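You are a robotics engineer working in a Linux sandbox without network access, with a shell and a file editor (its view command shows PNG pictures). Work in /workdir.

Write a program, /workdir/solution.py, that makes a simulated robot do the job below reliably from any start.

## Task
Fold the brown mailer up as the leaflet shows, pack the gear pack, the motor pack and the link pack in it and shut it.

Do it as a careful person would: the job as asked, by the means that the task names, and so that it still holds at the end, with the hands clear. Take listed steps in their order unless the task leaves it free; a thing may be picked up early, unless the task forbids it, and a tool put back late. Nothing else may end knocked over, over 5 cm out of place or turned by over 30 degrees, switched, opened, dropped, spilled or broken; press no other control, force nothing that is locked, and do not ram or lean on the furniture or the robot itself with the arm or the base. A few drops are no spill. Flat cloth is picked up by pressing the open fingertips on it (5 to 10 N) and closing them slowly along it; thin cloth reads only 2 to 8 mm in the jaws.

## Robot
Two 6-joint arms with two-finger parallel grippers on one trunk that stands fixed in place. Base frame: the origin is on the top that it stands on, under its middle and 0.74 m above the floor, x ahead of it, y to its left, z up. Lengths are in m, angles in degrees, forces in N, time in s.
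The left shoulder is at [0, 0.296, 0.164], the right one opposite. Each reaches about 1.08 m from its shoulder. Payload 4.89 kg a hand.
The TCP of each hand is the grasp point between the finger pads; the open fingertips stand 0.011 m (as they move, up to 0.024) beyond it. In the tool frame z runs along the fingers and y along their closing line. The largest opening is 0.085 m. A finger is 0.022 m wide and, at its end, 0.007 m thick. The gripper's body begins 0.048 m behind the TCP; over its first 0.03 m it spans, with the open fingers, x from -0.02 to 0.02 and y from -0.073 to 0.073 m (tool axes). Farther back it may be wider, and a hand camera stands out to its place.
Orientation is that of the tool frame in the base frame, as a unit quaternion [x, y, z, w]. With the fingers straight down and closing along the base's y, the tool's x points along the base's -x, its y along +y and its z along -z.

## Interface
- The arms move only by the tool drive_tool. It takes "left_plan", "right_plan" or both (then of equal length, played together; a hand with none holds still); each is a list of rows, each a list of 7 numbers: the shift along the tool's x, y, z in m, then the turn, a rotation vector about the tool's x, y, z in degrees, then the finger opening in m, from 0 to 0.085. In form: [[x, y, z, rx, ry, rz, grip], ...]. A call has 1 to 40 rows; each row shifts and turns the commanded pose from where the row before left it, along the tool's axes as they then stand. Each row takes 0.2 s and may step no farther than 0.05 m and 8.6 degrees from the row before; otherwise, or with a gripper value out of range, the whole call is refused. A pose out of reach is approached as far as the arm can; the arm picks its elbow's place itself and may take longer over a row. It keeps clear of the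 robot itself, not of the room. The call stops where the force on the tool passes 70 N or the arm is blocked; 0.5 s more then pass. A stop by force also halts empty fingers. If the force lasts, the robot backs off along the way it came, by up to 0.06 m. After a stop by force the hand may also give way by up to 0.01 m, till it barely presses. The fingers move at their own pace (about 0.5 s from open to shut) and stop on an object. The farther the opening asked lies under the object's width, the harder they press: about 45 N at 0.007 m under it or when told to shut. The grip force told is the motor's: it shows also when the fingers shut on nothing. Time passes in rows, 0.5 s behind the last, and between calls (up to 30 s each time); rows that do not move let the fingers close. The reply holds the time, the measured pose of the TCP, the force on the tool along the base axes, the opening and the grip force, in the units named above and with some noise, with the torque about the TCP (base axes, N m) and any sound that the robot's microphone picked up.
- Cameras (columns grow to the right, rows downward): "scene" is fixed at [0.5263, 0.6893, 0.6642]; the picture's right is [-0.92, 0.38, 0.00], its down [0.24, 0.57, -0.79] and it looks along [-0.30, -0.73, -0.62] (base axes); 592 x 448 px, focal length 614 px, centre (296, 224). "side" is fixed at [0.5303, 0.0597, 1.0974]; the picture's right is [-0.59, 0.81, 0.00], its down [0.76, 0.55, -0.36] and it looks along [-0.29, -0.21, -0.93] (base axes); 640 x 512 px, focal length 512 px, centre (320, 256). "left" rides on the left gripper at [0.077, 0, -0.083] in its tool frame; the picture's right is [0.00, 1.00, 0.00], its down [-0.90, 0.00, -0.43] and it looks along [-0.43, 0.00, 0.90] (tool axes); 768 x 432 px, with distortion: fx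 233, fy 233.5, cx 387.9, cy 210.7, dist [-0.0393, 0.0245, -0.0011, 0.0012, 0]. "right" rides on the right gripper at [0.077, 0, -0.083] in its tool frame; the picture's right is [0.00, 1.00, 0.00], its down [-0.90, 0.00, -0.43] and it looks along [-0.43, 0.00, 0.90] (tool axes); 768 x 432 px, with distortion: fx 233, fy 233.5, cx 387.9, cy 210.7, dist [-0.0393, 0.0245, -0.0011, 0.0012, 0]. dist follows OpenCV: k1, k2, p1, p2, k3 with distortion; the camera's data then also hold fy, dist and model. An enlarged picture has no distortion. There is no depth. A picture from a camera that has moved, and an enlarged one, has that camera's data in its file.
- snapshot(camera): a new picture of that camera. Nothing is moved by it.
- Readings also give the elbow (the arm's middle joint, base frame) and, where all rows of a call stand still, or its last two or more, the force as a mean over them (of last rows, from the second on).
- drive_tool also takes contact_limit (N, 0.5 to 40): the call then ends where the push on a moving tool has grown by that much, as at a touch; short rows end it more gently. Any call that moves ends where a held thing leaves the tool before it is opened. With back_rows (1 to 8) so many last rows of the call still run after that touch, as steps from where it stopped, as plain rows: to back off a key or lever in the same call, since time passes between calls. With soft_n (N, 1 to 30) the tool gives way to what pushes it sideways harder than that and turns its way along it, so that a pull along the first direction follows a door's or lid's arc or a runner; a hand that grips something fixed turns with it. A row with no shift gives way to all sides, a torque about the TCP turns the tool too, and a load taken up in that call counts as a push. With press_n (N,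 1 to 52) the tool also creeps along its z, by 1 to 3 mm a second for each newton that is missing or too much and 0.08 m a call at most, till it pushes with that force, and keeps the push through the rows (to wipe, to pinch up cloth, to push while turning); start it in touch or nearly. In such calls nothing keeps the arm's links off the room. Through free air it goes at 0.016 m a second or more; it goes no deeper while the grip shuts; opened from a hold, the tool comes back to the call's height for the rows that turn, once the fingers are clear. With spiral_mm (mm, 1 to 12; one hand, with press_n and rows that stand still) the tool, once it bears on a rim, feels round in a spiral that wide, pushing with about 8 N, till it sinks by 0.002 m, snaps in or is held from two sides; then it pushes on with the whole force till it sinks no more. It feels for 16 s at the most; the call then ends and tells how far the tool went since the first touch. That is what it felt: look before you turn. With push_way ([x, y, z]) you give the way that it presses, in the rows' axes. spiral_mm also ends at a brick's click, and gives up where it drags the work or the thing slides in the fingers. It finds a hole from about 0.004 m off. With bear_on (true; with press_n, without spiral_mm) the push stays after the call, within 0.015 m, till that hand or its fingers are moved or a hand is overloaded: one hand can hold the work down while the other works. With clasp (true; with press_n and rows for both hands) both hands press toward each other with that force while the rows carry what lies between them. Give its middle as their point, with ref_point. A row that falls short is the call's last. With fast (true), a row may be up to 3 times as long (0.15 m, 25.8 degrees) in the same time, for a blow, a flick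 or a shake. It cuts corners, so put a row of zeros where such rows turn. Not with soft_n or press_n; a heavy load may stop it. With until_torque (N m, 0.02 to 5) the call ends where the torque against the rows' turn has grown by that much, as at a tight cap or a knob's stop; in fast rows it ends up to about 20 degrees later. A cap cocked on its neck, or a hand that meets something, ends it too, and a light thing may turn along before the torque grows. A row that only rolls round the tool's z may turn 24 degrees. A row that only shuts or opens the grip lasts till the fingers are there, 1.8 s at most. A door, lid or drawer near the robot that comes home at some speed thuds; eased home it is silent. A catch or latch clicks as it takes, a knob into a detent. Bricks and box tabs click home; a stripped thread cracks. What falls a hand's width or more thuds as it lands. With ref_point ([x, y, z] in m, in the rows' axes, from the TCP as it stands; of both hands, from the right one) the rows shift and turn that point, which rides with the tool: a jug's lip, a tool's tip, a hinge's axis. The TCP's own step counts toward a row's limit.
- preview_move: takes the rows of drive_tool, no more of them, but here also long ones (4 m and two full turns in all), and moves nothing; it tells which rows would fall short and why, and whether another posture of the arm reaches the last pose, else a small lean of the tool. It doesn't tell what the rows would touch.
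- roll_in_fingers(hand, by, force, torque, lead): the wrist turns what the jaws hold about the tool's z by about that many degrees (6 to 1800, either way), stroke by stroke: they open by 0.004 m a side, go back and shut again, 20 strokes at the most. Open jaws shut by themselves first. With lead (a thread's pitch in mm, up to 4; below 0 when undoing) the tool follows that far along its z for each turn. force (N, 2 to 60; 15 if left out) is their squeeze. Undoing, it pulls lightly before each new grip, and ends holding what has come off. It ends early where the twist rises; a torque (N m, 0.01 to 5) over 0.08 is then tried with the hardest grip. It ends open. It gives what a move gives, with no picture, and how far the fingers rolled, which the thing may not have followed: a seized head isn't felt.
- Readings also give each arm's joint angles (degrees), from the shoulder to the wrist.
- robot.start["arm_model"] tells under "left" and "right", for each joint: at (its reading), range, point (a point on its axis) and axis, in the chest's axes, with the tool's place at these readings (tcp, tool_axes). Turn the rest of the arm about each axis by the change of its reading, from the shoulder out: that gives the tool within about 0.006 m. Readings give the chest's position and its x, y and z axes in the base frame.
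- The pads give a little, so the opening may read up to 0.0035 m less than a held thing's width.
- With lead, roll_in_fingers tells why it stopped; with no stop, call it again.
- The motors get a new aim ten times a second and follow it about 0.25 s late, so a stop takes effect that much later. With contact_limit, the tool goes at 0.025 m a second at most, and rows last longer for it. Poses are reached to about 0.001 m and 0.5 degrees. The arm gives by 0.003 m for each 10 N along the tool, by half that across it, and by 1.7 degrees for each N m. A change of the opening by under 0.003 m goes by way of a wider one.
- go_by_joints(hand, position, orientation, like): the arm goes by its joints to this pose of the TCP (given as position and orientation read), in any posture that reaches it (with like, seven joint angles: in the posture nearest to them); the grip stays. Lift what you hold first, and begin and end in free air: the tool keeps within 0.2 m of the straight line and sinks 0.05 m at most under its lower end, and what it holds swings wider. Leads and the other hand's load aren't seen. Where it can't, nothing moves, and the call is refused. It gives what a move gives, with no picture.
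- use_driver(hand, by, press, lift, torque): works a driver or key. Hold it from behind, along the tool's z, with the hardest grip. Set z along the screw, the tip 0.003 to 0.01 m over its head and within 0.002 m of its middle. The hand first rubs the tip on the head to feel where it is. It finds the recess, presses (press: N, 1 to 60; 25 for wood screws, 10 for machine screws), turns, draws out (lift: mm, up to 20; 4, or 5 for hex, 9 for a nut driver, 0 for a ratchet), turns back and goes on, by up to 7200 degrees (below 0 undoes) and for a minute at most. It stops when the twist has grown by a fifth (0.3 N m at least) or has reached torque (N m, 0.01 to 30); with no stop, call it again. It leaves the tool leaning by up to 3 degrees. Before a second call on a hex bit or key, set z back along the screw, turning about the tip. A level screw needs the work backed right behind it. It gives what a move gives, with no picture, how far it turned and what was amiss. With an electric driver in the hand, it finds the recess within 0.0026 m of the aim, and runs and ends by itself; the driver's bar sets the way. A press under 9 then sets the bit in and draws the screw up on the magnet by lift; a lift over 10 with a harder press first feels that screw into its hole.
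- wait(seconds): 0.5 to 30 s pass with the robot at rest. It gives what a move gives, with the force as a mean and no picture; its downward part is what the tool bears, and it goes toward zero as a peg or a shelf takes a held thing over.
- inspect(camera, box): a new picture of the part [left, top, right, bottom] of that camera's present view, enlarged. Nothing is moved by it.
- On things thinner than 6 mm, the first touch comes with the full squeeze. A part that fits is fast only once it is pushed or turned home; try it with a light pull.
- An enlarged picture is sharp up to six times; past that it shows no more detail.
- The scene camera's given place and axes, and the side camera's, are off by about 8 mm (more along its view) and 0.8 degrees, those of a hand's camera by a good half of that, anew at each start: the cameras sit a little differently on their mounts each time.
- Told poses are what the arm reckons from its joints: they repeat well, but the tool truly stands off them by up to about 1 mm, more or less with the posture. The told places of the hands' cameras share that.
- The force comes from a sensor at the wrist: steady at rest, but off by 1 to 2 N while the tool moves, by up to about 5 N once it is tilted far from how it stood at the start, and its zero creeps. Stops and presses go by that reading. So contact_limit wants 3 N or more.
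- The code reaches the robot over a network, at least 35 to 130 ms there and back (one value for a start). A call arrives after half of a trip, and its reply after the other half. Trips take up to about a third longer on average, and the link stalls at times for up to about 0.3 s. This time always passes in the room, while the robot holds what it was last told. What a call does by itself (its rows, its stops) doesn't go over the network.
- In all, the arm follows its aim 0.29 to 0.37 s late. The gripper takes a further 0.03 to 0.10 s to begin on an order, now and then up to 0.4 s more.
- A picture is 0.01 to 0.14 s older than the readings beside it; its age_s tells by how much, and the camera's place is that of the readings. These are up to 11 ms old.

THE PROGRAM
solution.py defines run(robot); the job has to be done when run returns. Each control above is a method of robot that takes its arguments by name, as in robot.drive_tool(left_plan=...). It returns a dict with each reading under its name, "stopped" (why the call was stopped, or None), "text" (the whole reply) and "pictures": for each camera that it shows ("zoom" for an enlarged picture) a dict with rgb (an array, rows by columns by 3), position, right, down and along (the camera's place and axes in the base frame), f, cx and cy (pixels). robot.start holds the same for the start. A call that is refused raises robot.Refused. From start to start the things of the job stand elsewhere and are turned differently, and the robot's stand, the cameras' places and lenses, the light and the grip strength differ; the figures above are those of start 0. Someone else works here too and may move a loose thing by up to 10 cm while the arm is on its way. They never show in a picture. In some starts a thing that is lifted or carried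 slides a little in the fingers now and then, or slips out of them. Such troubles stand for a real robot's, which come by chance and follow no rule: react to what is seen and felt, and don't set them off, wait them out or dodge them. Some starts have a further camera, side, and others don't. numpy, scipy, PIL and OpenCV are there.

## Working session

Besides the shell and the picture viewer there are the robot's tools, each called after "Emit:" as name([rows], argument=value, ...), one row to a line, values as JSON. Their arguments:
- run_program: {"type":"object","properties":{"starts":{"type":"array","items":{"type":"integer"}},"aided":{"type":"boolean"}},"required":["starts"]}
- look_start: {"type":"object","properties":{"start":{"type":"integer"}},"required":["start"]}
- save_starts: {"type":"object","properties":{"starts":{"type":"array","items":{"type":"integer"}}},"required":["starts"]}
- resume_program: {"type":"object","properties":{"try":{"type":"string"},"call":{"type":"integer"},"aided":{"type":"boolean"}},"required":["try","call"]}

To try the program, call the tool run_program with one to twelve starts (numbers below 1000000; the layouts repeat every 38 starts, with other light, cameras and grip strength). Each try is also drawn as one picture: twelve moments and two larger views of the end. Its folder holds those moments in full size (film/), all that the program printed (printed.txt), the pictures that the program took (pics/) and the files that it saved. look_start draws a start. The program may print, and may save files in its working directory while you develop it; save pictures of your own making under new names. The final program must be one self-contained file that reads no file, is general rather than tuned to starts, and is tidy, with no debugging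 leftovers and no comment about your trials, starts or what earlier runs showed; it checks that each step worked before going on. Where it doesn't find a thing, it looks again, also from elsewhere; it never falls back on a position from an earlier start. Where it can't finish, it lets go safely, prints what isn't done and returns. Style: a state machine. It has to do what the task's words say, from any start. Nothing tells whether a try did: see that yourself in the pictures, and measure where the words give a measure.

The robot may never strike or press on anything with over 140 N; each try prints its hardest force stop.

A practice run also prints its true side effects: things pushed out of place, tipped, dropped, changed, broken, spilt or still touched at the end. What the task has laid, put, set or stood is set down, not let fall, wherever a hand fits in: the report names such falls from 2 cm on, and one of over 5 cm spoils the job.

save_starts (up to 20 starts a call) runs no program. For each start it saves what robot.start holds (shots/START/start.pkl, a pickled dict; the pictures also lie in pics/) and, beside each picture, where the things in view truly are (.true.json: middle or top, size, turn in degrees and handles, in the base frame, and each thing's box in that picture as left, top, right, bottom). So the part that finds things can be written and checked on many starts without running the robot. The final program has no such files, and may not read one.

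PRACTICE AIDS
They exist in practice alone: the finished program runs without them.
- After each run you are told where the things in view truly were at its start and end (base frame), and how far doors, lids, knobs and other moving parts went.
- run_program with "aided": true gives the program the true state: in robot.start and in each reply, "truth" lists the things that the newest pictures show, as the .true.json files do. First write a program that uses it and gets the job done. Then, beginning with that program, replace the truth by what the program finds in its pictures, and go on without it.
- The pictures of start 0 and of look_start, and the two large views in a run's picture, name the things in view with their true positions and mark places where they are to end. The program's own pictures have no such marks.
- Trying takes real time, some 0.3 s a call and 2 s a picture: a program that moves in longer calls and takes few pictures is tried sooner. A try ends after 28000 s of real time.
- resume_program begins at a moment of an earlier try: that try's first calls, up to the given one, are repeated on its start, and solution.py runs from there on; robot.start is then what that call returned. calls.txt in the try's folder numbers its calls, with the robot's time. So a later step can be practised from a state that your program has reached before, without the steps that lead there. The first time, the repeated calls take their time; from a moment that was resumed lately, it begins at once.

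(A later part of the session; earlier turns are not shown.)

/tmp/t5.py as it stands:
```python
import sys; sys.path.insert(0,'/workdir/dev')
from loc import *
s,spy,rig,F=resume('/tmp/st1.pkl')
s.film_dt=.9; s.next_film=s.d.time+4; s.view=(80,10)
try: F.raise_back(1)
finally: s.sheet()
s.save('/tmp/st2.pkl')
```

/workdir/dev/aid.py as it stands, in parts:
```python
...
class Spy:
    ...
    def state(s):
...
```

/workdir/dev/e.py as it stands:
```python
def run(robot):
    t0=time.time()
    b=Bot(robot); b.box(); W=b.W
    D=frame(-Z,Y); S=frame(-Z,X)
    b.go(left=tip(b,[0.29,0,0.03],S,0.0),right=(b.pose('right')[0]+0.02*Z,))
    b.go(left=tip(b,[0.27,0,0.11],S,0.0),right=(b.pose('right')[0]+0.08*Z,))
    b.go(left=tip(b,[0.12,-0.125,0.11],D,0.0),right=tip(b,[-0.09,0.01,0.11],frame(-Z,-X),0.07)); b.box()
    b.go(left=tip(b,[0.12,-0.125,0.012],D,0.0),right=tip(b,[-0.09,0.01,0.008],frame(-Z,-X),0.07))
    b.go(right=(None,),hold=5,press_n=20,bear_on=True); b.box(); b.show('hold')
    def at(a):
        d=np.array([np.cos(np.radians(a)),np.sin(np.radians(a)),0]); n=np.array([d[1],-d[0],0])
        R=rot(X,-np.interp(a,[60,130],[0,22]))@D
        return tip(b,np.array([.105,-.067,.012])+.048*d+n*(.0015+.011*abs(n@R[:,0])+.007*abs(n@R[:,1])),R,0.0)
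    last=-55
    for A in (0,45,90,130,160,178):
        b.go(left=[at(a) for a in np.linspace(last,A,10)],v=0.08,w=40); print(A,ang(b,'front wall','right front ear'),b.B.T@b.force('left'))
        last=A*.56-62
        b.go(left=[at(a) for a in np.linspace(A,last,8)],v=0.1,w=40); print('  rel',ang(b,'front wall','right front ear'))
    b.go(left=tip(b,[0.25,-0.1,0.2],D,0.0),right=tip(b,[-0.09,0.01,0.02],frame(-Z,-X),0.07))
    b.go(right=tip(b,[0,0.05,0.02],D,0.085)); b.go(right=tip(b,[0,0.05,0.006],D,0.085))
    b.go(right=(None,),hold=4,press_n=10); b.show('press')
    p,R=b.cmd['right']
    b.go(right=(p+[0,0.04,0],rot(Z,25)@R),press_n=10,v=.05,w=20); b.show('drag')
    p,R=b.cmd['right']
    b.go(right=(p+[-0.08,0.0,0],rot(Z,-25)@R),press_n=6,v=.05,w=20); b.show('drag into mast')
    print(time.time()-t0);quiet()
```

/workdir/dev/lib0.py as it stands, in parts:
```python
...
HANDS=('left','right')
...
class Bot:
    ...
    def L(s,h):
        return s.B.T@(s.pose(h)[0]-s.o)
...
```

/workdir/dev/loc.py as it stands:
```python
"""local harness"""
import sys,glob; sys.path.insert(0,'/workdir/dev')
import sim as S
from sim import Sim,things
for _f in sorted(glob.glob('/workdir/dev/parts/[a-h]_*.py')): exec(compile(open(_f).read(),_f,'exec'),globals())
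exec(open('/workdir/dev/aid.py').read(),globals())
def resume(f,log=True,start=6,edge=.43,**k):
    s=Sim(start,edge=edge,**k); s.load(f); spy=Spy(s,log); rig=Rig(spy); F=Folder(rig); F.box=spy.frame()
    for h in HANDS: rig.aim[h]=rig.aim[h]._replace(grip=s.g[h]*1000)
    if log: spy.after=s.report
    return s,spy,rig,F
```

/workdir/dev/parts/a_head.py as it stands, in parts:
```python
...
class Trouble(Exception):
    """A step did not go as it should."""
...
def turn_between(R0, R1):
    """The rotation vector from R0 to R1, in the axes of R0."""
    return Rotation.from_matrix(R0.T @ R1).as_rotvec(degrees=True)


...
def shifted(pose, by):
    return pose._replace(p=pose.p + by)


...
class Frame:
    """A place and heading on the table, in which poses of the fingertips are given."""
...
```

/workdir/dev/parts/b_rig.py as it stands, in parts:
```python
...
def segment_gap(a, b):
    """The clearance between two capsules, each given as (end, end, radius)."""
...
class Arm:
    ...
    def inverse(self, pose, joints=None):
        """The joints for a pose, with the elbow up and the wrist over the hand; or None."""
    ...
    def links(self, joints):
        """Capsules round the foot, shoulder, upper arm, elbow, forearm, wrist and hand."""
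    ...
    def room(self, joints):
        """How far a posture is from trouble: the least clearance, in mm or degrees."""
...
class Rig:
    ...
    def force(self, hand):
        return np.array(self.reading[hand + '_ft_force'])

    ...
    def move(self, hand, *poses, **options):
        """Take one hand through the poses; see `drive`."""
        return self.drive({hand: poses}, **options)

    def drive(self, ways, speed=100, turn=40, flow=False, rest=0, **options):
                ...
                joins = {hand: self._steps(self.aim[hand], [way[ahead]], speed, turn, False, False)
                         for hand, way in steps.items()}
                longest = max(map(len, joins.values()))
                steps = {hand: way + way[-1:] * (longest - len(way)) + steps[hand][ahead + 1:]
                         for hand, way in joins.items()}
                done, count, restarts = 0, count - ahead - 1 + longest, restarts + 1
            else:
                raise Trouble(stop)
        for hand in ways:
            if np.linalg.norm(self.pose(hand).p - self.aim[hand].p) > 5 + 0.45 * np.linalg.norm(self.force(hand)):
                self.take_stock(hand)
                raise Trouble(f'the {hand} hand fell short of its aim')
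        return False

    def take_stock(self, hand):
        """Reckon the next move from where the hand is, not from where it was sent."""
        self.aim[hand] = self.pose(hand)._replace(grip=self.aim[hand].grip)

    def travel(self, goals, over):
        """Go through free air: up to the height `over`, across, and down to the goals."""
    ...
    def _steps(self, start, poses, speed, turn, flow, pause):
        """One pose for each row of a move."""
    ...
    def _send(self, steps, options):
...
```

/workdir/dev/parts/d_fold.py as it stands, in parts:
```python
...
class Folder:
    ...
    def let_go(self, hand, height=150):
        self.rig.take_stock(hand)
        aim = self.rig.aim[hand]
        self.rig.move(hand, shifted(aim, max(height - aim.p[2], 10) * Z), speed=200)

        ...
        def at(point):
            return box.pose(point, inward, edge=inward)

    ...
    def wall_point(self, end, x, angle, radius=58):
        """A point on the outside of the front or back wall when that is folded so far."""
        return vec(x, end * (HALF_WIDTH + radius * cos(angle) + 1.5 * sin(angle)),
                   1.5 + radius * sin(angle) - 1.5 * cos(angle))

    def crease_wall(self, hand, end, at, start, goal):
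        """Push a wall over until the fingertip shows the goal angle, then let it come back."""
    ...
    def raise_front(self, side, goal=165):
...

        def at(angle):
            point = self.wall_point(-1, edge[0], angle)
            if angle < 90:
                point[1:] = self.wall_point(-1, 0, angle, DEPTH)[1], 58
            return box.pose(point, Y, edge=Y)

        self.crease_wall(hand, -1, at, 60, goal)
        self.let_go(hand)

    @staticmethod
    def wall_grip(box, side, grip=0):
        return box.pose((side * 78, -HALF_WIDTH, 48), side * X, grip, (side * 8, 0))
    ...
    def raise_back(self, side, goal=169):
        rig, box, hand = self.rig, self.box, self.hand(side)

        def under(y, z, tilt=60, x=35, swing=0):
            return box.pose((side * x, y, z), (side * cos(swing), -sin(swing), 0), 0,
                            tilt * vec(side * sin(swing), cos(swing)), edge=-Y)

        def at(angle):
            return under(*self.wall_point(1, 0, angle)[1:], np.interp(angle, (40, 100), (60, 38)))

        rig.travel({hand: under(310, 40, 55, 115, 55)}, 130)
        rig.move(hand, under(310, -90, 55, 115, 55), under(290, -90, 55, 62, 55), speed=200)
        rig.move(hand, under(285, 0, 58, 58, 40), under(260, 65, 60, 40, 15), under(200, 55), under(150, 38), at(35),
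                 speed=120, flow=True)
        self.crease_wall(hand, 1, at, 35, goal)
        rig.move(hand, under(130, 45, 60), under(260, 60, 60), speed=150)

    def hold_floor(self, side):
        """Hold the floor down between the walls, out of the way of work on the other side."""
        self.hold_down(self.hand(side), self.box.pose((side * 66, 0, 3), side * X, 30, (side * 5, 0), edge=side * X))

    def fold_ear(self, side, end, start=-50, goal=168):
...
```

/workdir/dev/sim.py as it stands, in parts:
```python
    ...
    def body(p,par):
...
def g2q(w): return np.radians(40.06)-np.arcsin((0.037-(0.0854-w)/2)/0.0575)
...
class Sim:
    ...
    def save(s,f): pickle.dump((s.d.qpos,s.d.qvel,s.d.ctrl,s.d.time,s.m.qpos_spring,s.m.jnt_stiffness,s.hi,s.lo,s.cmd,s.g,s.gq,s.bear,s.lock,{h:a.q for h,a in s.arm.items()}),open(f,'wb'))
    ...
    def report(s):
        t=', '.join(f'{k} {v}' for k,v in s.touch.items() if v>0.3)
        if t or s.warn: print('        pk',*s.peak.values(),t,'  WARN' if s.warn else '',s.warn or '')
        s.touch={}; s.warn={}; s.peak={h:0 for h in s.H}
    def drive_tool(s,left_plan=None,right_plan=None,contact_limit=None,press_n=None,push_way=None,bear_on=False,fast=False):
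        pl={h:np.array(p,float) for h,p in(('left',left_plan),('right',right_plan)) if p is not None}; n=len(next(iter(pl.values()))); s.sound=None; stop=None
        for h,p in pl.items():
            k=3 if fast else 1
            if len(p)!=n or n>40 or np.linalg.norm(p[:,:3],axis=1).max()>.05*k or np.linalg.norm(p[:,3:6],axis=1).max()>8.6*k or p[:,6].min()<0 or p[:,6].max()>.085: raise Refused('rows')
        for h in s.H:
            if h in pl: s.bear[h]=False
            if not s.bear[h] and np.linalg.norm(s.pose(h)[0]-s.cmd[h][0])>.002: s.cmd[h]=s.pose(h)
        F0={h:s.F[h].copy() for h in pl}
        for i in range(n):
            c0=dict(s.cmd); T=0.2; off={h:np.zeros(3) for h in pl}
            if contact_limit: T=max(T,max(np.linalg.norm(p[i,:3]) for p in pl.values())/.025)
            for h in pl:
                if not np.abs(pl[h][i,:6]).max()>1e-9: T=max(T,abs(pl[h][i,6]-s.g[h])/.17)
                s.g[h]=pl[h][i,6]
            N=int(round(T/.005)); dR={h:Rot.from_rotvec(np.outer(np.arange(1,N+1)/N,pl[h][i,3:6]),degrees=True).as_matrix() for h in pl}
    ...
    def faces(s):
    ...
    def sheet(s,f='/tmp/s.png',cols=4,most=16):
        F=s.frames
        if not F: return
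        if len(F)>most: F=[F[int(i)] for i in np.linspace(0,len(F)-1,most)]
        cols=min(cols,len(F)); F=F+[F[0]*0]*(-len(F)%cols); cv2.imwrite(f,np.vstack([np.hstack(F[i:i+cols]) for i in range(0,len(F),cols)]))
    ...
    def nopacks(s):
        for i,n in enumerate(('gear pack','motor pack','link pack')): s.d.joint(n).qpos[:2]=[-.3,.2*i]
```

View /tmp/s.png

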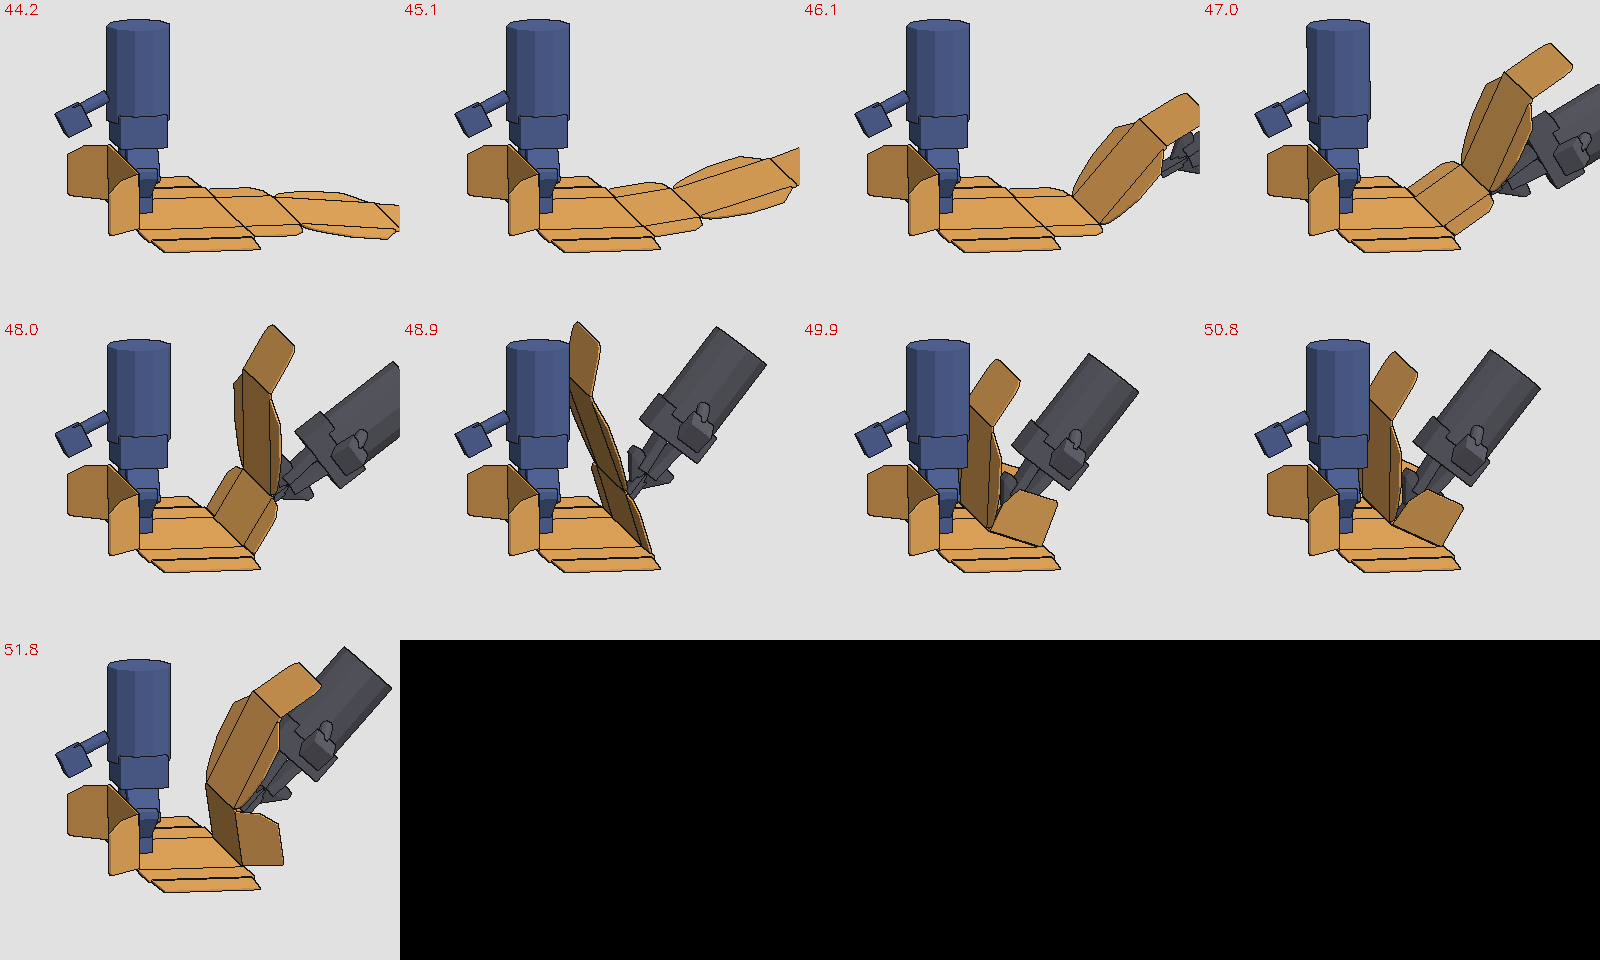

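```bash
cd /workdir/dev && python3 - <<'EOF'
s=open('parts/d_fold.py').read()
s=s.replace('''        rig.move(hand, under(285, 0, 58, 58, 40), under(260, 65, 60, 40, 15), under(200, 55), under(150, 38), at(35),
                 speed=120, flow=True)
        self.crease_wall(hand, 1, at, 35, goal)
        rig.move(hand, under(130, 45, 60), under(260, 60, 60), speed=150)
''','''        rig.move(hand, under(280, 0, 58, 58, 50), under(262, 70, 62, 55, 40), under(215, 130, 66, 45, 20),
                 under(160, 155, 66), under(105, 145, 66), under(62, 110, 64), under(30, 88, 60), speed=120, flow=True)
        rig.move(hand, under(75, 92, 66), under(128, 70, 68), under(122, 40, 68), at(60), speed=120, flow=True)
        self.crease_wall(hand, 1, at, 60, goal)
        rig.move(hand, under(130, 45, 66), under(240, 60, 66), speed=200)
''')
s=s.replace("np.interp(angle, (40, 100), (60, 38))","np.interp(angle, (70, 150), (66, 40))")
open('parts/d_fold.py','w').write(s)
s=open('parts/b_rig.py').read()
s=s.replace('''        for hand in ways:
            if np.linalg.norm(self.pose(hand).p - self.aim[hand].p) > 5 + 0.45 * np.linalg.norm(self.force(hand)):
                self.take_stock(hand)
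                raise Trouble(f'the {hand} hand fell short of its aim')
        return False
''','''        for hand in filter(self._astray, ways):
            goal = self.aim[hand]
            self.take_stock(hand)
            if self._send({hand: self._steps(self.aim[hand], [goal], 60, 30, False, False)[:40]}, {}) \\
                    or self._astray(hand):
                self.take_stock(hand)
                raise Trouble(f'the {hand} hand fell short of its aim')
        return False

    def _astray(self, hand):
        """Whether a hand is farther from its aim than the load on it explains."""
        pose, aim, load = self.pose(hand), self.aim[hand], np.linalg.norm(self.force(hand))
        return (np.linalg.norm(pose.p - aim.p) > 2.8 + 0.6 * load
                or np.linalg.norm(turn_between(pose.R, aim.R)) > 1.5 + 0.15 * load)
''')
open('parts/b_rig.py','w').write(s)
s=open('sim.py').read()
s=s.replace('''            if h in pl: s.bear[h]=False
            if not s.bear[h] and np.linalg.norm''','''            if h in pl and not s.bear[h]: continue
            if h in pl: s.bear[h]=False
            if not s.bear[h] and np.linalg.norm''')
open('sim.py','w').write(s)
EOF
time python3 /tmp/t5.py
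```

```text
1 42s raise_back R(112.0,321.3,34.3) F(-0,-0,-0) w0   | brown(310,0,1,-90,0) gear (-300,0,8,-88,0) motor(-300,200,8,-72,0) link (-300,400,8,161,0) FW=89 L=-5 LFE=-45 RFE=-45
        pk 32.6 30.6 left pada|base 4.3, left padb|base 4.3  
2 44s raise_back R(58.9,301.3,-95.7) F(-0,-0,-0) w0   | 
        pk 32.6 19.6 left pada|base 4.3, left padb|base 4.3   WARN {'right w2-table': 15}
3 48s raise_back R(34.7,38.2,84.3) F(0,11,9) w0   | BW=46 L=117 TF=-91
        pk 35.0 56.3 left pada|base 12.4, left padb|base 12.5, right folla|tuck flap 0.6, right pada|lid 1.2, right padb|lid 27.4, left body|tuck flap 8.5  
4 50s raise_back R(34.2,106.3,48.1) F(0,16,15) w0   | brown(309,0,1,-91,0) BW=16 L=130 TF=-45
        pk 33.3 22.4 left pada|base 8.3, left padb|base 8.8, right padb|lid 12.5, left body|tuck flap 2.1, right pada|lid 5.2  
5 53s crease_wall R(34.6,24.0,25.0) F(0,-2,6) w0 stopped in row 11: force  | brown(308,0,1,-91,0) BW=47 L=156 TF=-100 LLW=-82 RLW=-82
        pk 33.8 69.7 left pada|base 6.2, left padb|base 7.0, right padb|lid 26.3, left body|tuck flap 1.3, left palm|tuck flap 5.6, right follb|lid 20.2, left linkb|tuck flap 9.3  Traceback (most recent call last):
  File "/tmp/t5.py", line 5, in <module>
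    try: F.raise_back(1)
         ~~~~~~~~~~~~^^^
  File "/workdir/dev/parts/d_fold.py", line 115, in raise_back
    self.crease_wall(hand, 1, at, 60, goal)
    ~~~~~~~~~~~~~~~~^^^^^^^^^^^^^^^^^^^^^^^
  File "/workdir/dev/parts/d_fold.py", line 53, in crease_wall
    rig.move(hand, *map(at, np.linspace(start, sent, 16)), speed=60, flow=True)
    ~~~~~~~~^^^^^^^^^^^^^^^^^^^^^^^^^^^^^^^^^^^^^^^^^^^^^^^^^^^^^^^^^^^^^^^^^^^
  File "/workdir/dev/parts/b_rig.py", line 109, in move
    return self.drive({hand: poses}, **options)
           ~~~~~~~~~~^^^^^^^^^^^^^^^^^^^^^^^^^^
  File "/workdir/dev/parts/b_rig.py", line 137, in drive
    raise Trouble(stop)
loc.Trouble: stopped in row 11: force

real	0m3.801s
user	0m3.299s
sys	0m0.290s
```

View /tmp/s.png

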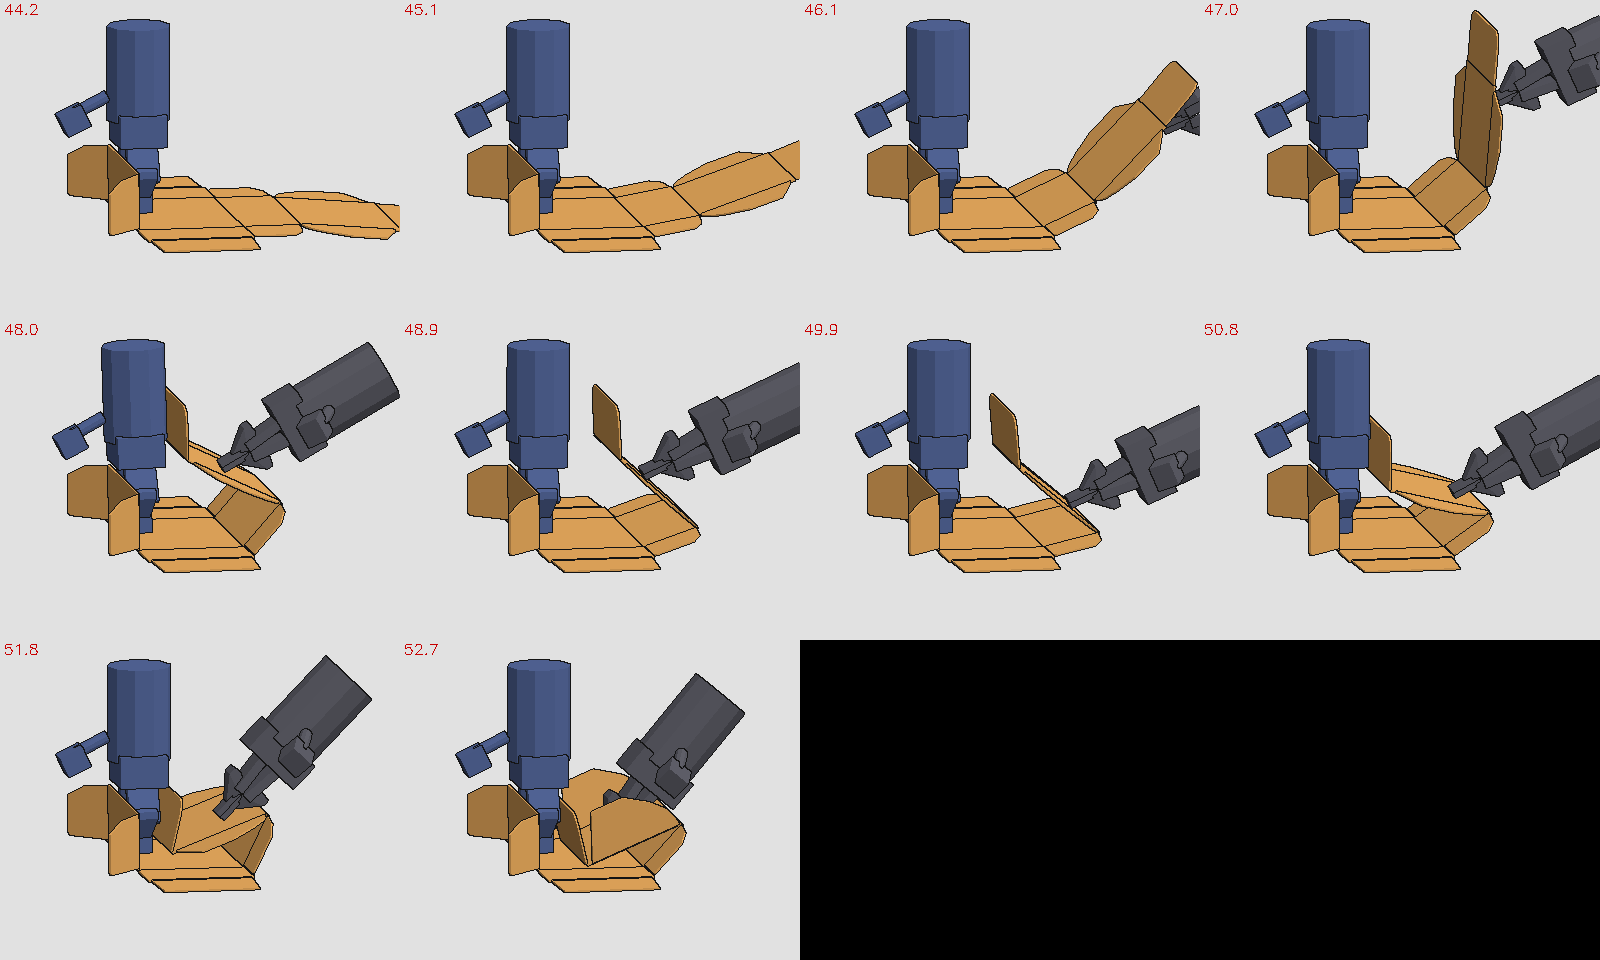

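```bash
cd /workdir/dev && python3 - <<'EOF'
s=open('parts/d_fold.py').read()
a=s.index("        def at(angle):\n            return under("); b=s.index("    def hold_floor")
s=s[:a]+'''        def at(angle):
            return under(*self.wall_point(1, 0, angle)[1:], np.interp(angle, (70, 150), (78, 42)))

        rig.travel({hand: under(305, 40, 66, 118, 55)}, 130)
        rig.move(hand, under(305, -80, 66, 118, 55), under(280, -80, 66, 62, 55), speed=200)
        rig.move(hand, under(268, 0, 72, 60, 55), under(248, 70, 80, 58, 50), under(212, 118, 82, 52, 35),
                 under(195, 112, 82, 45, 15), under(150, 80, 82, 38, 5), under(113, 55, 80), at(70), flow=True)
        self.crease_wall(hand, 1, at, 70, goal)
        rig.move(hand, under(240, 55, 78), speed=200)

'''+s[b:]
open('parts/d_fold.py','w').write(s)
EOF
time python3 /tmp/t5.py; cat > /tmp/t6.py <<'EOF'
import sys; sys.path.insert(0,'/workdir/dev')
from loc import *
for muf,edge in((.4,.39),(1.0,.485),(1.3,.45)):
    s,spy,rig,F=resume('/tmp/st1.pkl',False,muf=muf,edge=edge); spy.state()
    try: F.raise_back(1)
    except Trouble as e: print(e)
    print(muf,spy.state(),np.degrees(s.hi[2])+9.5); s.report()
EOF
python3 /tmp/t6.py
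```

```text
1 42s raise_back R(113.9,315.5,34.0) F(-0,-0,0) w0   | brown(310,0,1,-90,0) gear (-300,0,8,-88,0) motor(-300,200,8,-72,0) link (-300,400,8,161,0) FW=89 L=-5 LFE=-45 RFE=-45
        pk 32.6 30.3 left pada|base 4.3, left padb|base 4.3  
2 44s raise_back R(57.8,290.5,-86.0) F(-0,-0,-0) w0   | 
        pk 32.6 22.6 left pada|base 4.3, left padb|base 4.3   WARN {'right w2-table': -20}
3 48s raise_back R(34.8,90.3,50.0) F(0,3,0) w0   | BW=70 L=6
        pk 32.6 8.6 left pada|base 4.4, left padb|base 4.5, right folla|tuck flap 0.7, right pada|lid 4.6, right pada|back wall 2.9   WARN {'right w2-table': -6}
4 51s crease_wall R(34.9,17.8,8.5) F(-0,3,38) w0   | BW=179 L=-93 LBE=-90 RBE=-90
        pk 32.6 41.1 left pada|base 5.2, left padb|base 5.3, right pada|back wall 4.2, left body|tuck flap 1.2, right padb|back wall 25.4, left body|lid 0.9  
5 53s crease_wall R(34.6,88.0,50.1) F(-0,0,0) w0   | BW=91 L=-49 LBE=-45 RBE=-45
        pk 32.6 36.7 left pada|base 5.2, left padb|base 5.5, right padb|back wall 18.9, left body|lid 1.1, right pada|back wall 2.1  
6 54s raise_back R(34.1,241.8,49.3) F(-0,0,0) w0   | 
        pk 32.6 11.7 left pada|base 4.3, left padb|base 4.4  
0.4 BW=91 L=-49 LBE=-45 RBE=-45 20.597039743696065
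        pk 32.7 42.3 left pada|base 5.2, left padb|base 5.5, right folla|tuck flap 0.7, right pada|lid 3.1, right pada|back wall 4.2, left body|tuck flap 1.2, right padb|back wall 24.8, left body|lid 3.4   WARN {'right w2-table': -20}
1.0 brown(310,0,1,-90,0) BW=91 L=-48 LBE=-45 RBE=-45 28.050276353753578
        pk 32.6 44.5 left pada|base 5.4, left padb|base 5.6, right folla|tuck flap 0.7, right pada|lid 8.4, right pada|back wall 4.2, left body|tuck flap 1.3, right padb|back wall 25.3, left body|lid 1.3   WARN {'right w2-table': -20}
stopped in row 6: force
1.3 brown(309,0,1,-91,0) BW=58 L=136 TF=-116 LLW=-1 RLW=-1 136.43940964831816
        pk 33.9 73.6 left pada|base 7.7, left padb|base 9.0, right folla|tuck flap 0.7, right pada|lid 5.0, right padb|lid 16.0, left body|tuck flap 1.5, right follb|lid 16.3, left palm|tuck flap 5.1, left linkb|tuck flap 10.2, left linka|tuck flap 0.6   WARN {'right w2-table': -20}
real	0m3.908s
user	0m3.666s
sys	0m0.117s
```

```bash
cd /workdir/dev && python3 - <<'EOF'
s=open('parts/d_fold.py').read()
s=s.replace('''under(248, 70, 80, 58, 50), under(212, 118, 82, 52, 35),
                 under(195, 112, 82, 45, 15), under(150, 80, 82, 38, 5), under(113, 55, 80), at(70), flow=True)''','''under(250, 60, 82, 58, 50), under(222, 102, 88, 52, 35),
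                 under(200, 88, 88, 45, 15), under(160, 60, 86, 38, 5), under(122, 42, 80), at(70), flow=True)''')
open('parts/d_fold.py','w').write(s)
EOF
python3 /tmp/t6.py | cut -c1-330; sed -i 's/F.raise_back(1)/F.raise_back(1,162)/' /tmp/t5.py; python3 /tmp/t5.py | tail -4; cat > /tmp/t7.py <<'EOF'
import sys; sys.path.insert(0,'/workdir/dev')
from loc import *
s,spy,rig,F=resume('/tmp/st2.pkl')
s.view=(50,35)
try:
    p=rig.aim['right']; rig.move('right',shifted(p,vec(0,-230,0)),speed=240)
    F.let_go('left',100); F.hold_floor(-1)
    s.film_dt=1.2; s.next_film=s.d.time+3
    F.fold_ear(1,1); F.let_go('right'); F.fold_ear(1,-1); F.let_go('right')
    s.save('/tmp/st3.pkl')
finally: s.sheet()
EOF
python3 /tmp/t7.py
```

```text
0.4 BW=91 L=-50 LBE=-45 RBE=-45 17.20338357446065
        pk 32.7 42.3 left pada|base 5.3, left padb|base 5.4, right folla|tuck flap 0.7, right pada|lid 2.6, right pada|back wall 4.2, left body|tuck flap 1.3, right padb|back wall 25.1, left body|lid 1.3   WARN {'right w2-table': -20}
1.0 brown(310,0,1,-90,0) BW=91 L=-49 LBE=-45 RBE=-45 19.961588844485632
        pk 32.6 38.7 left pada|base 5.3, left padb|base 5.5, right folla|tuck flap 0.7, right pada|lid 4.3, right pada|back wall 4.2, left body|tuck flap 1.1, right padb|back wall 26.7, left body|lid 4.1   WARN {'right w2-table': -20}
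1.3 BW=91 L=-49 LBE=-45 RBE=-45 23.246118482306198
        pk 32.6 40.6 left pada|base 5.3, left padb|base 5.4, right folla|tuck flap 0.7, right pada|lid 6.6, right pada|back wall 4.2, left body|tuck flap 1.4, right padb|back wall 25.0, left body|lid 3.7   WARN {'right w2-table': -20}
5 52s crease_wall R(34.6,88.0,50.1) F(-0,0,0) w0   | BW=86 L=-45 LBE=-45 RBE=-45
        pk 32.6 31.4 left pada|base 5.2, left padb|base 5.3, right padb|back wall 16.0, left body|lid 1.0, left body|tuck flap 0.4, right pada|back wall 2.3  
6 54s raise_back R(34.1,241.8,49.3) F(-0,0,0) w0   | 
        pk 32.6 11.7 left pada|base 4.3, left padb|base 4.4  
1 55s <module> R(264.0,243.4,49.3) F(-0,0,0) w0   | brown(310,0,1,-90,0) gear (-300,0,8,-88,0) motor(-300,200,8,-72,0) link (-300,400,8,161,0) FW=89 BW=86 L=-45 LFE=-45 LBE=-45 RFE=-45 RBE=-45
        pk 32.6 20.9 left pada|base 4.2, left padb|base 4.3  
2 56s let_go L(-48.1,-39.3,81.7) F(-0,-0,0) w60   | brown(310,0,2,-90,0)
        pk 11.5 0 left pada|base 1.5, left padb|base 1.2  
3 59s hold_down L(-55.0,-0.0,34.0) F(0,0,-0) w30   | 
4 60s hold_down L(-55.0,-0.0,6.0) F(0,0,-0) w30   | 
5 62s hold_down L(-55.3,0.0,3.8) F(1,0,28) w30   | brown(310,0,1,-90,0)
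        pk 28.3 0 left pada|base 7.1, left padb|base 7.1  
6 64s fold_ear R(164.6,151.8,98.6) F(-0,-0,-0) w0   | 
        pk 28.3 17.0 left pada|base 7.1, left padb|base 7.1  
7 66s fold_ear R(128.9,117.5,22.4) F(22,19,10) w0   | brown(308,1,1,-91,0) BW=109 L=-84 RBE=-33 RLW=-8
        pk 31.4 33.2 left pada|base 8.7, left padb|base 13.9, right palm|right lid wing 30.5, right linka|right lid wing 13.8, left folla|back wall 19.2   WARN {'right w3-lid': -3}
8 69s fold_ear R(59.4,55.8,17.8) F(1,-5,2) w0   | brown(303,1,1,-96,0) FW=88 BW=84 L=-46 RBE=180 RLW=-6
        pk 33.2 30.2 left pada|base 9.2, left padb|base 15.5, left folla|back wall 21.3, right palm|right lid wing 25.6, right linka|right lid wing 14.0, right padb|right back ear 3.7, right pada|right back ear 5.4, right padb|back wall 7.3, right cam|front wall 0.5   WARN {'right w3-lid': 6}
9 71s fold_ear R(137.6,54.6,17.0) F(0,-0,0) w0   | FW=89 BW=87 RBE=83
        pk 28.2 8.2 left pada|base 7.0, left padb|base 7.2, right padb|back wall 1.5, right padb|right back ear 3.7, right pada|right back ear 3.1  
10 72s let_go R(137.6,54.7,131.6) F(0,0,0) w0   | 
        pk 28.2 14.1 left pada|base 7.0, left padb|base 7.1  Traceback (most recent call last):
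  File "/tmp/t7.py", line 9, in <module>
    F.fold_ear(1,1); F.let_go('right'); F.fold_ear(1,-1); F.let_go('right')
                                        ~~~~~~~~~~^^^^^^
  File "/workdir/dev/parts/d_fold.py", line 133, in fold_ear
    rig.travel({hand: shifted(first, -100 * first.R[:, 2])}, 130)
    ~~~~~~~~~~^^^^^^^^^^^^^^^^^^^^^^^^^^^^^^^^^^^^^^^^^^^^^^^^^^^
  File "/workdir/dev/parts/b_rig.py", line 164, in travel
    raise Trouble(f'a pose is out of the {hand} arm\'s reach')
loc.Trouble: a pose is out of the right arm's reach
```

View /tmp/s.png

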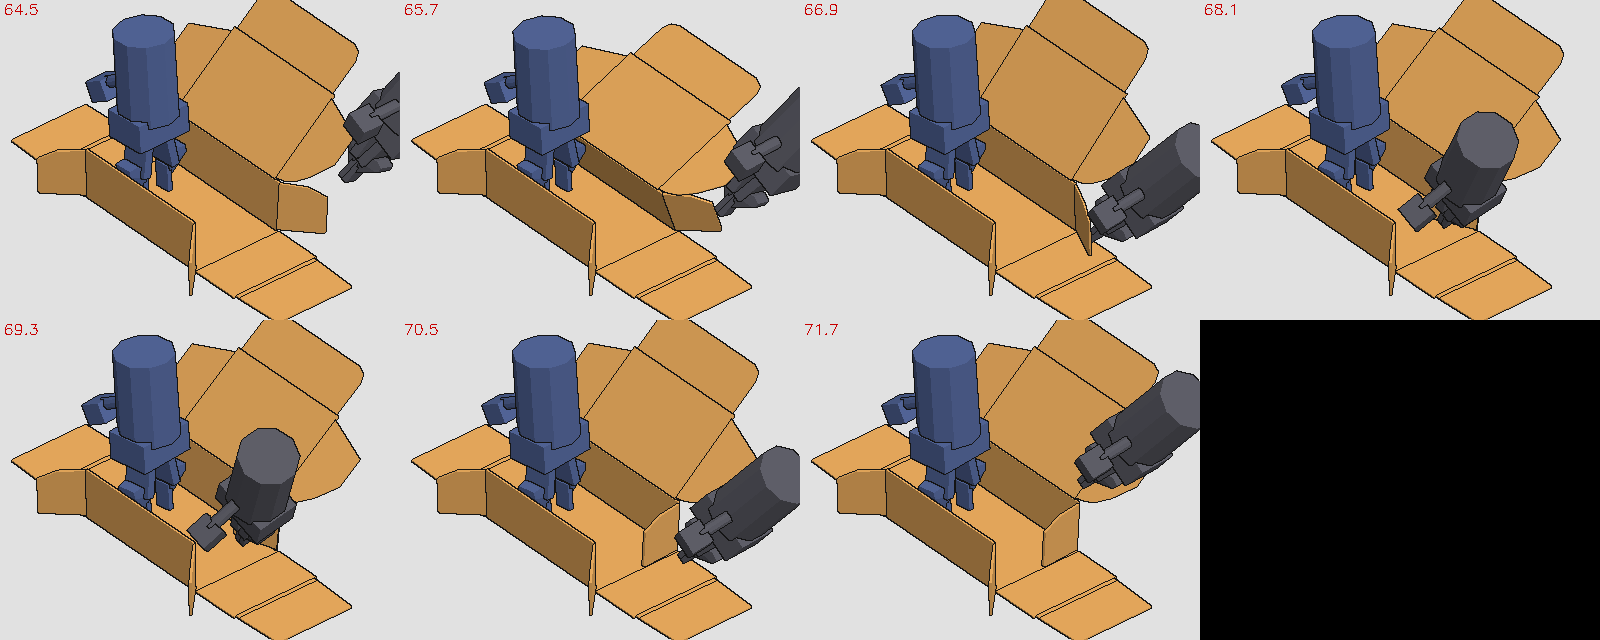

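```bash
cd /workdir/dev && cat >> loc.py <<'EOF'
import mujoco
class Geo:
    """static clearance queries in the planning model"""
    def __init__(g,box):
        g.s=s=Sim(6,place=(box.origin[0]/1000,box.origin[1]/1000,box.yaw),edge=.49); s.nopacks(); g.rig=Rig(s); g.box=box
        g.hg={h:[i for i in range(s.m.ngeom) if s.m.geom(i).name.split()[0]==h and s.m.geom_contype[i]>1] for h in HANDS}
    def card(g,**A):
        for n,a in A.items():
            for k,m in enumerate(g.s.names):
                if m.replace(' ','_').endswith(n): g.s.d.qpos[g.s.qa[k]]=np.radians(a)
    def hand(g,h,P):
        d=g.s.d; d.joint(h).qpos[:3]=P.p/1000; d.joint(h).qpos[3:]=Rotation.from_matrix(P.R).as_quat(scalar_first=True); q=S.g2q(P.grip/1000)
        for k in 'ab': d.joint(h+k+'1').qpos[0]=q; d.joint(h+k+'2').qpos[0]=-q
    def gap(g,h,names,skip=()):
        s=g.s; mujoco.mj_kinematics(s.m,s.d); best=(60,'')
        for n in names:
            j=s.m.geom(n).id
            for i in g.hg[h]:
                nm=s.m.geom(i).name.split()[1]
                if nm[:3] in skip: continue
                best=min(best,(1000*mujoco.mj_geomDistance(s.m,s.d,i,j,.06,None),nm+'|'+n))
        return best
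    def arms(g,poses):
        q={h:g.rig.arms[h].inverse(P) for h,P in poses.items()}
        r=min(g.rig.arms[h].room(q[h]) for h in q)
        if len(q)==2 and r>-99: r=min(r,min(segment_gap(a,b) for a in g.rig.arms['left'].links(q['left'])[4:] for b in g.rig.arms['right'].links(q['right'])[4:]))
        return r
EOF
cat > /tmp/t8.py <<'EOF'
import sys; sys.path.insert(0,'/workdir/dev')
from loc import *
box=Frame(320,0,-90); G=Geo(box); side=1
A=G.rig.arms['right']
def at(end,angle,lx,ly,az,r=46):
    ear, face = vec(side * cos(angle), -end * sin(angle), 0), vec(side * sin(angle), end * cos(angle), 0)
    pose = box.pose(vec(side * 105, end * HALF_WIDTH, 17) + r * ear, (cos(az),sin(az),0), 0, (lx,ly))
    face = box.R @ face
    return shifted(pose, face * (1.5 + np.abs(face @ pose.R) @ (11, 7, 0)))
end=int(sys.argv[1]); me,ot=('right back ear','right front ear')[::end]
for angle in (-45,0,40,80,125,168):
    res=[]
    for lx in range(-10,61,10):
      for ly in range(-40,41,10):
        q0=A.inverse(at(end,angle,lx,ly,-90))
        if q0 is None: continue
        for az in range(-150,180,30):
            P=at(end,angle,lx,ly,az); G.hand('right',P)
            G.card(front_wall=88,back_wall=88,lid=-42,**{me.replace(' ','_'):angle,ot.replace(' ','_'):-40 if end==int(sys.argv[2]) else 78})
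            a=G.gap('right',[me],('pad',))
            if a[0]<4: continue
            b=G.gap('right',['front wall','back wall','lid','right lid wing','tuck flap',ot,'table'],('pad',))
            if b[0]<6: continue
            r=A.room(A.inverse(P,q0))
            res.append((round(min(a[0]*2,b[0],r-22,14)),lx,ly,az))
    res.sort(reverse=True); best=[r[1:] for r in res if r[0]>=min(res[0][0],11)]
    print(angle,res[0][0] if res else None)
    for az in sorted({b[2] for b in best}): print('    az',az,' '.join(f'{b[0]},{b[1]}' for b in sorted(best,key=lambda b:np.hypot(*b[:2])) if b[2]==az)[:110])
EOF
python3 /tmp/t8.py 1 1 > /tmp/o1 & python3 /tmp/t8.py -1 1 > /tmp/o2; wait; cat /tmp/o1; echo FRONT; cat /tmp/o2
```

```text
-45 10
    az 120 0,40
0 14
    az -150 60,30
    az -120 40,30 50,30
    az -90 50,20 40,40
    az -60 30,40 40,40
    az -30 30,40 50,20
    az 60 50,30 60,10
    az 90 40,40
    az 120 40,30 30,40 40,40 50,30
    az 150 30,40 50,20
40 14
    az -150 30,10 40,10 40,30 50,10 50,20 50,30 60,30
    az -120 30,10 40,0 50,10 50,30
    az -90 40,0 40,20 50,10 50,20 50,30
    az -60 40,40
    az -30 30,20 40,40
    az 0 40,30 40,40
    az 30 30,10 40,0 40,10 50,10
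    az 60 60,0
    az 90 40,20 50,10 50,20 40,40 50,30 60,0
    az 120 40,0 50,20 40,40 50,30 60,10
    az 150 50,0 50,20 40,40 60,0
80 14
    az -150 30,-10 40,0 40,20 50,0 50,10 50,20 50,30 60,0 60,10 60,20 60,30
    az -120 60,0 60,10
    az -90 30,10 50,0 50,10 50,20 50,30
    az -60 40,10 50,20 60,10
    az -30 30,10 40,20 50,0 50,20 50,30 60,10
    az 0 40,0 40,20 50,0
    az 30 30,10 30,-10 50,0 50,10
    az 60 30,0 40,20
    az 90 50,0 50,10 50,20 50,30 60,10
    az 120 50,30 60,0 60,10
    az 150 30,0 60,0
125 14
    az -150 20,-20 30,-10 30,-20
    az -120 50,0 60,0
    az -90 40,0 40,10 50,10
    az -60 40,0 40,-10
    az -30 20,-20 30,-20
    az 0 20,-20 40,0 50,0
    az 30 20,-20 30,-20
    az 60 30,-20
    az 90 20,-20 50,10
    az 120 60,10
    az 150 20,-20 30,-10 30,-20
168 14
    az -150 40,-30
    az -120 30,-20
    az -60 50,-20
    az 0 0,-30
    az 30 40,-30
    az 60 30,-30 50,-20
    az 90 30,-30
    az 150 10,-30 40,-30
FRONT
-45 14
    az -150 -10,-30
    az -90 -10,-30
    az 0 -10,-30
    az 30 -10,-30
    az 60 -10,-30
    az 90 -10,-30
0 -82
    az -60 40,-20
40 14
    az -150 60,20
    az -120 50,20
    az -90 50,20
    az -60 50,20
80 14
    az -150 50,30 60,10 50,40
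    az -120 50,20 60,10
    az -90 40,10 50,10 50,20 60,10
    az -60 40,20 50,10 40,40 50,30 60,10
    az -30 30,0
    az 0 30,10 40,30
    az 60 60,10
    az 90 50,10 50,20
    az 120 30,0 50,10 50,30 60,10
    az 150 30,0 40,10 50,10 60,10
125 7
    az -150 30,-10
    az -120 30,0
    az 60 30,0
168 14
    az -120 0,20 20,20
    az -90 10,20
    az -60 10,20 0,30
    az 0 0,40
```

```bash
cd /workdir/dev && python3 - <<'EOF'
s=open('loc.py').read()
a=s.index("    def gap(g,"); b=s.index("    def arms(g,")
s=s[:a]+'''    def cloud(g,i):
        if not hasattr(g,'cl'): list(g.s.faces()); g.cl={}
        if i not in g.cl:
            v,f,_=g.s.hull[i]; P=[]
            for t in f:
                n=int(max(np.linalg.norm(v[t]-v[np.roll(t,1)],axis=1))/.006)+1
                P+=[(a*v[t[0]]+b*v[t[1]]+(n-a-b)*v[t[2]])/n for a in range(n+1) for b in range(n+1-a)]
            P=np.array(P); _,k=np.unique(np.round(P/.004),axis=0,return_index=True); g.cl[i]=np.vstack([v,P[k]])
        return g.cl[i]
    def gap(g,h,names,skip=()):
        s=g.s; mujoco.mj_kinematics(s.m,s.d); best=(60,'')
        ids=[i for i in g.hg[h] if s.m.geom(i).name.split()[1][:3] not in skip]
        P=np.vstack([g.cloud(i)@s.d.geom_xmat[i].reshape(3,3).T+s.d.geom_xpos[i] for i in ids])*1000; who=np.concatenate([[i]*len(g.cloud(i)) for i in ids])
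        for n in names:
            if n=='table': d=P[:,2]; w=who
            else:
                p=[p for p in S.PAN if p[0]==n][0]; B=s.d.body(n); L=(P-B.xpos*1000)@B.xmat.reshape(3,3)+(*(p[2] or (0,0)),0); V=np.array(p[4],float)
                k=(np.abs(L[:,2])<25)&(L[:,:2]>V.min(0)-25).all(1)&(L[:,:2]<V.max(0)+25).all(1); L=L[k]; w=who[k]
                if not len(L): continue
                E=np.roll(V,-1,0)-V; N=np.c_[E[:,1],-E[:,0]]/np.linalg.norm(E,axis=1)[:,None]; N*=np.sign(((V-V.mean(0))*N).sum(1))[:,None]
                o=np.maximum((L[:,:2]@N.T-(V*N).sum(1)).max(1),0); d=np.hypot(o,np.maximum(np.abs(L[:,2])-1.5,0))
            k=d.argmin(); best=min(best,(round(float(d[k]),1),s.m.geom(w[k]).name.split()[1]+'|'+n))
        return best
'''+s[b:]
open('loc.py','w').write(s)
EOF
cat > /tmp/t9.py <<'EOF'
import sys; sys.path.insert(0,'/workdir/dev')
from loc import *
box=Frame(320,0,-90); G=Geo(box); A=G.rig.arms['right']
for tip in ((150,-80,17),(130,-115,17),(115,-20,17),(270,0,0)):
  print(tip)
  for ly in range(-30,31,15):
    row=[]
    for lx in range(-10,61,10):
        q=A.inverse(box.pose(tip,-Y,0,(lx,ly))); row.append(f'{A.room(q):5.0f}'+(f'({q[2]:.0f})' if q is not None else '     '))
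    print(f'{ly:4d}',*row)
EOF
python3 /tmp/t9.py
```

```text
(150, -80, 17)
 -30  -207(124)  -201(131)  -196(138)  -194(145)  -200(155)  -100       -100       -100     
 -15    53(148)    39(154)    11(161)   -35(168)   -80(175)   -61(174)   -81(169)  -100     
   0    65(142)    52(148)    40(154)    21(159)    -9(164)   -29(168)   -35(169)   -37(170)
  15    78(135)    67(140)    57(146)    47(150)    39(155)    33(158)    26(160)    24(160)
  30    77(128)    76(133)    74(137)    65(141)    58(145)    53(148)    49(149)    48(150)
(130, -115, 17)
 -30  -206(121)  -202(128)  -202(135)  -206(143)  -222(152)  -100       -100       -100     
 -15    56(146)    42(153)    16(160)   -33(168)   -88(176)   -64(174)  -100       -100     
   0    66(141)    52(148)    39(154)    12(161)   -25(167)   -49(171)   -47(172)   -54(173)
  15    77(135)    65(141)    53(147)    42(153)    33(158)    12(161)    -2(164)    -8(165)
  30    77(129)    75(135)    69(140)    59(144)    51(149)    44(152)    40(154)    38(155)
(115, -20, 17)
 -30    58(145)    46(151)    34(157)     1(163)   -29(169)  -303(187)  -204(186)   -92(185)
 -15    69(139)    56(146)    44(152)    31(158)    -7(164)   -42(169)   -67(173)   -78(175)
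   0    77(133)    71(139)    59(145)    48(150)    38(155)    22(159)     4(162)    -3(163)
  15    78(125)    77(131)    75(136)    66(141)    58(145)    51(149)    46(151)    45(152)
  30    77(117)    76(122)    73(127)    71(131)    69(135)    67(138)    65(140)    64(141)
(270, 0, 0)
 -30   -25(167)   -66(173)  -100        -88(186)   -94(194)   -80(169)   -65(174)   -62(173)
 -15    28(158)    -2(163)   -27(167)   -42(169)   -40(169)   -30(168)   -18(167)    -0(164)
   0    50(149)    43(152)    37(155)    33(157)    30(158)    32(158)    34(157)    38(155)
  15    70(139)    64(142)    59(145)    55(146)    53(147)    53(148)    54(147)    57(145)
  30    77(129)    78(132)    77(134)    75(136)    73(137)    72(137)    71(137)    62(136)
```

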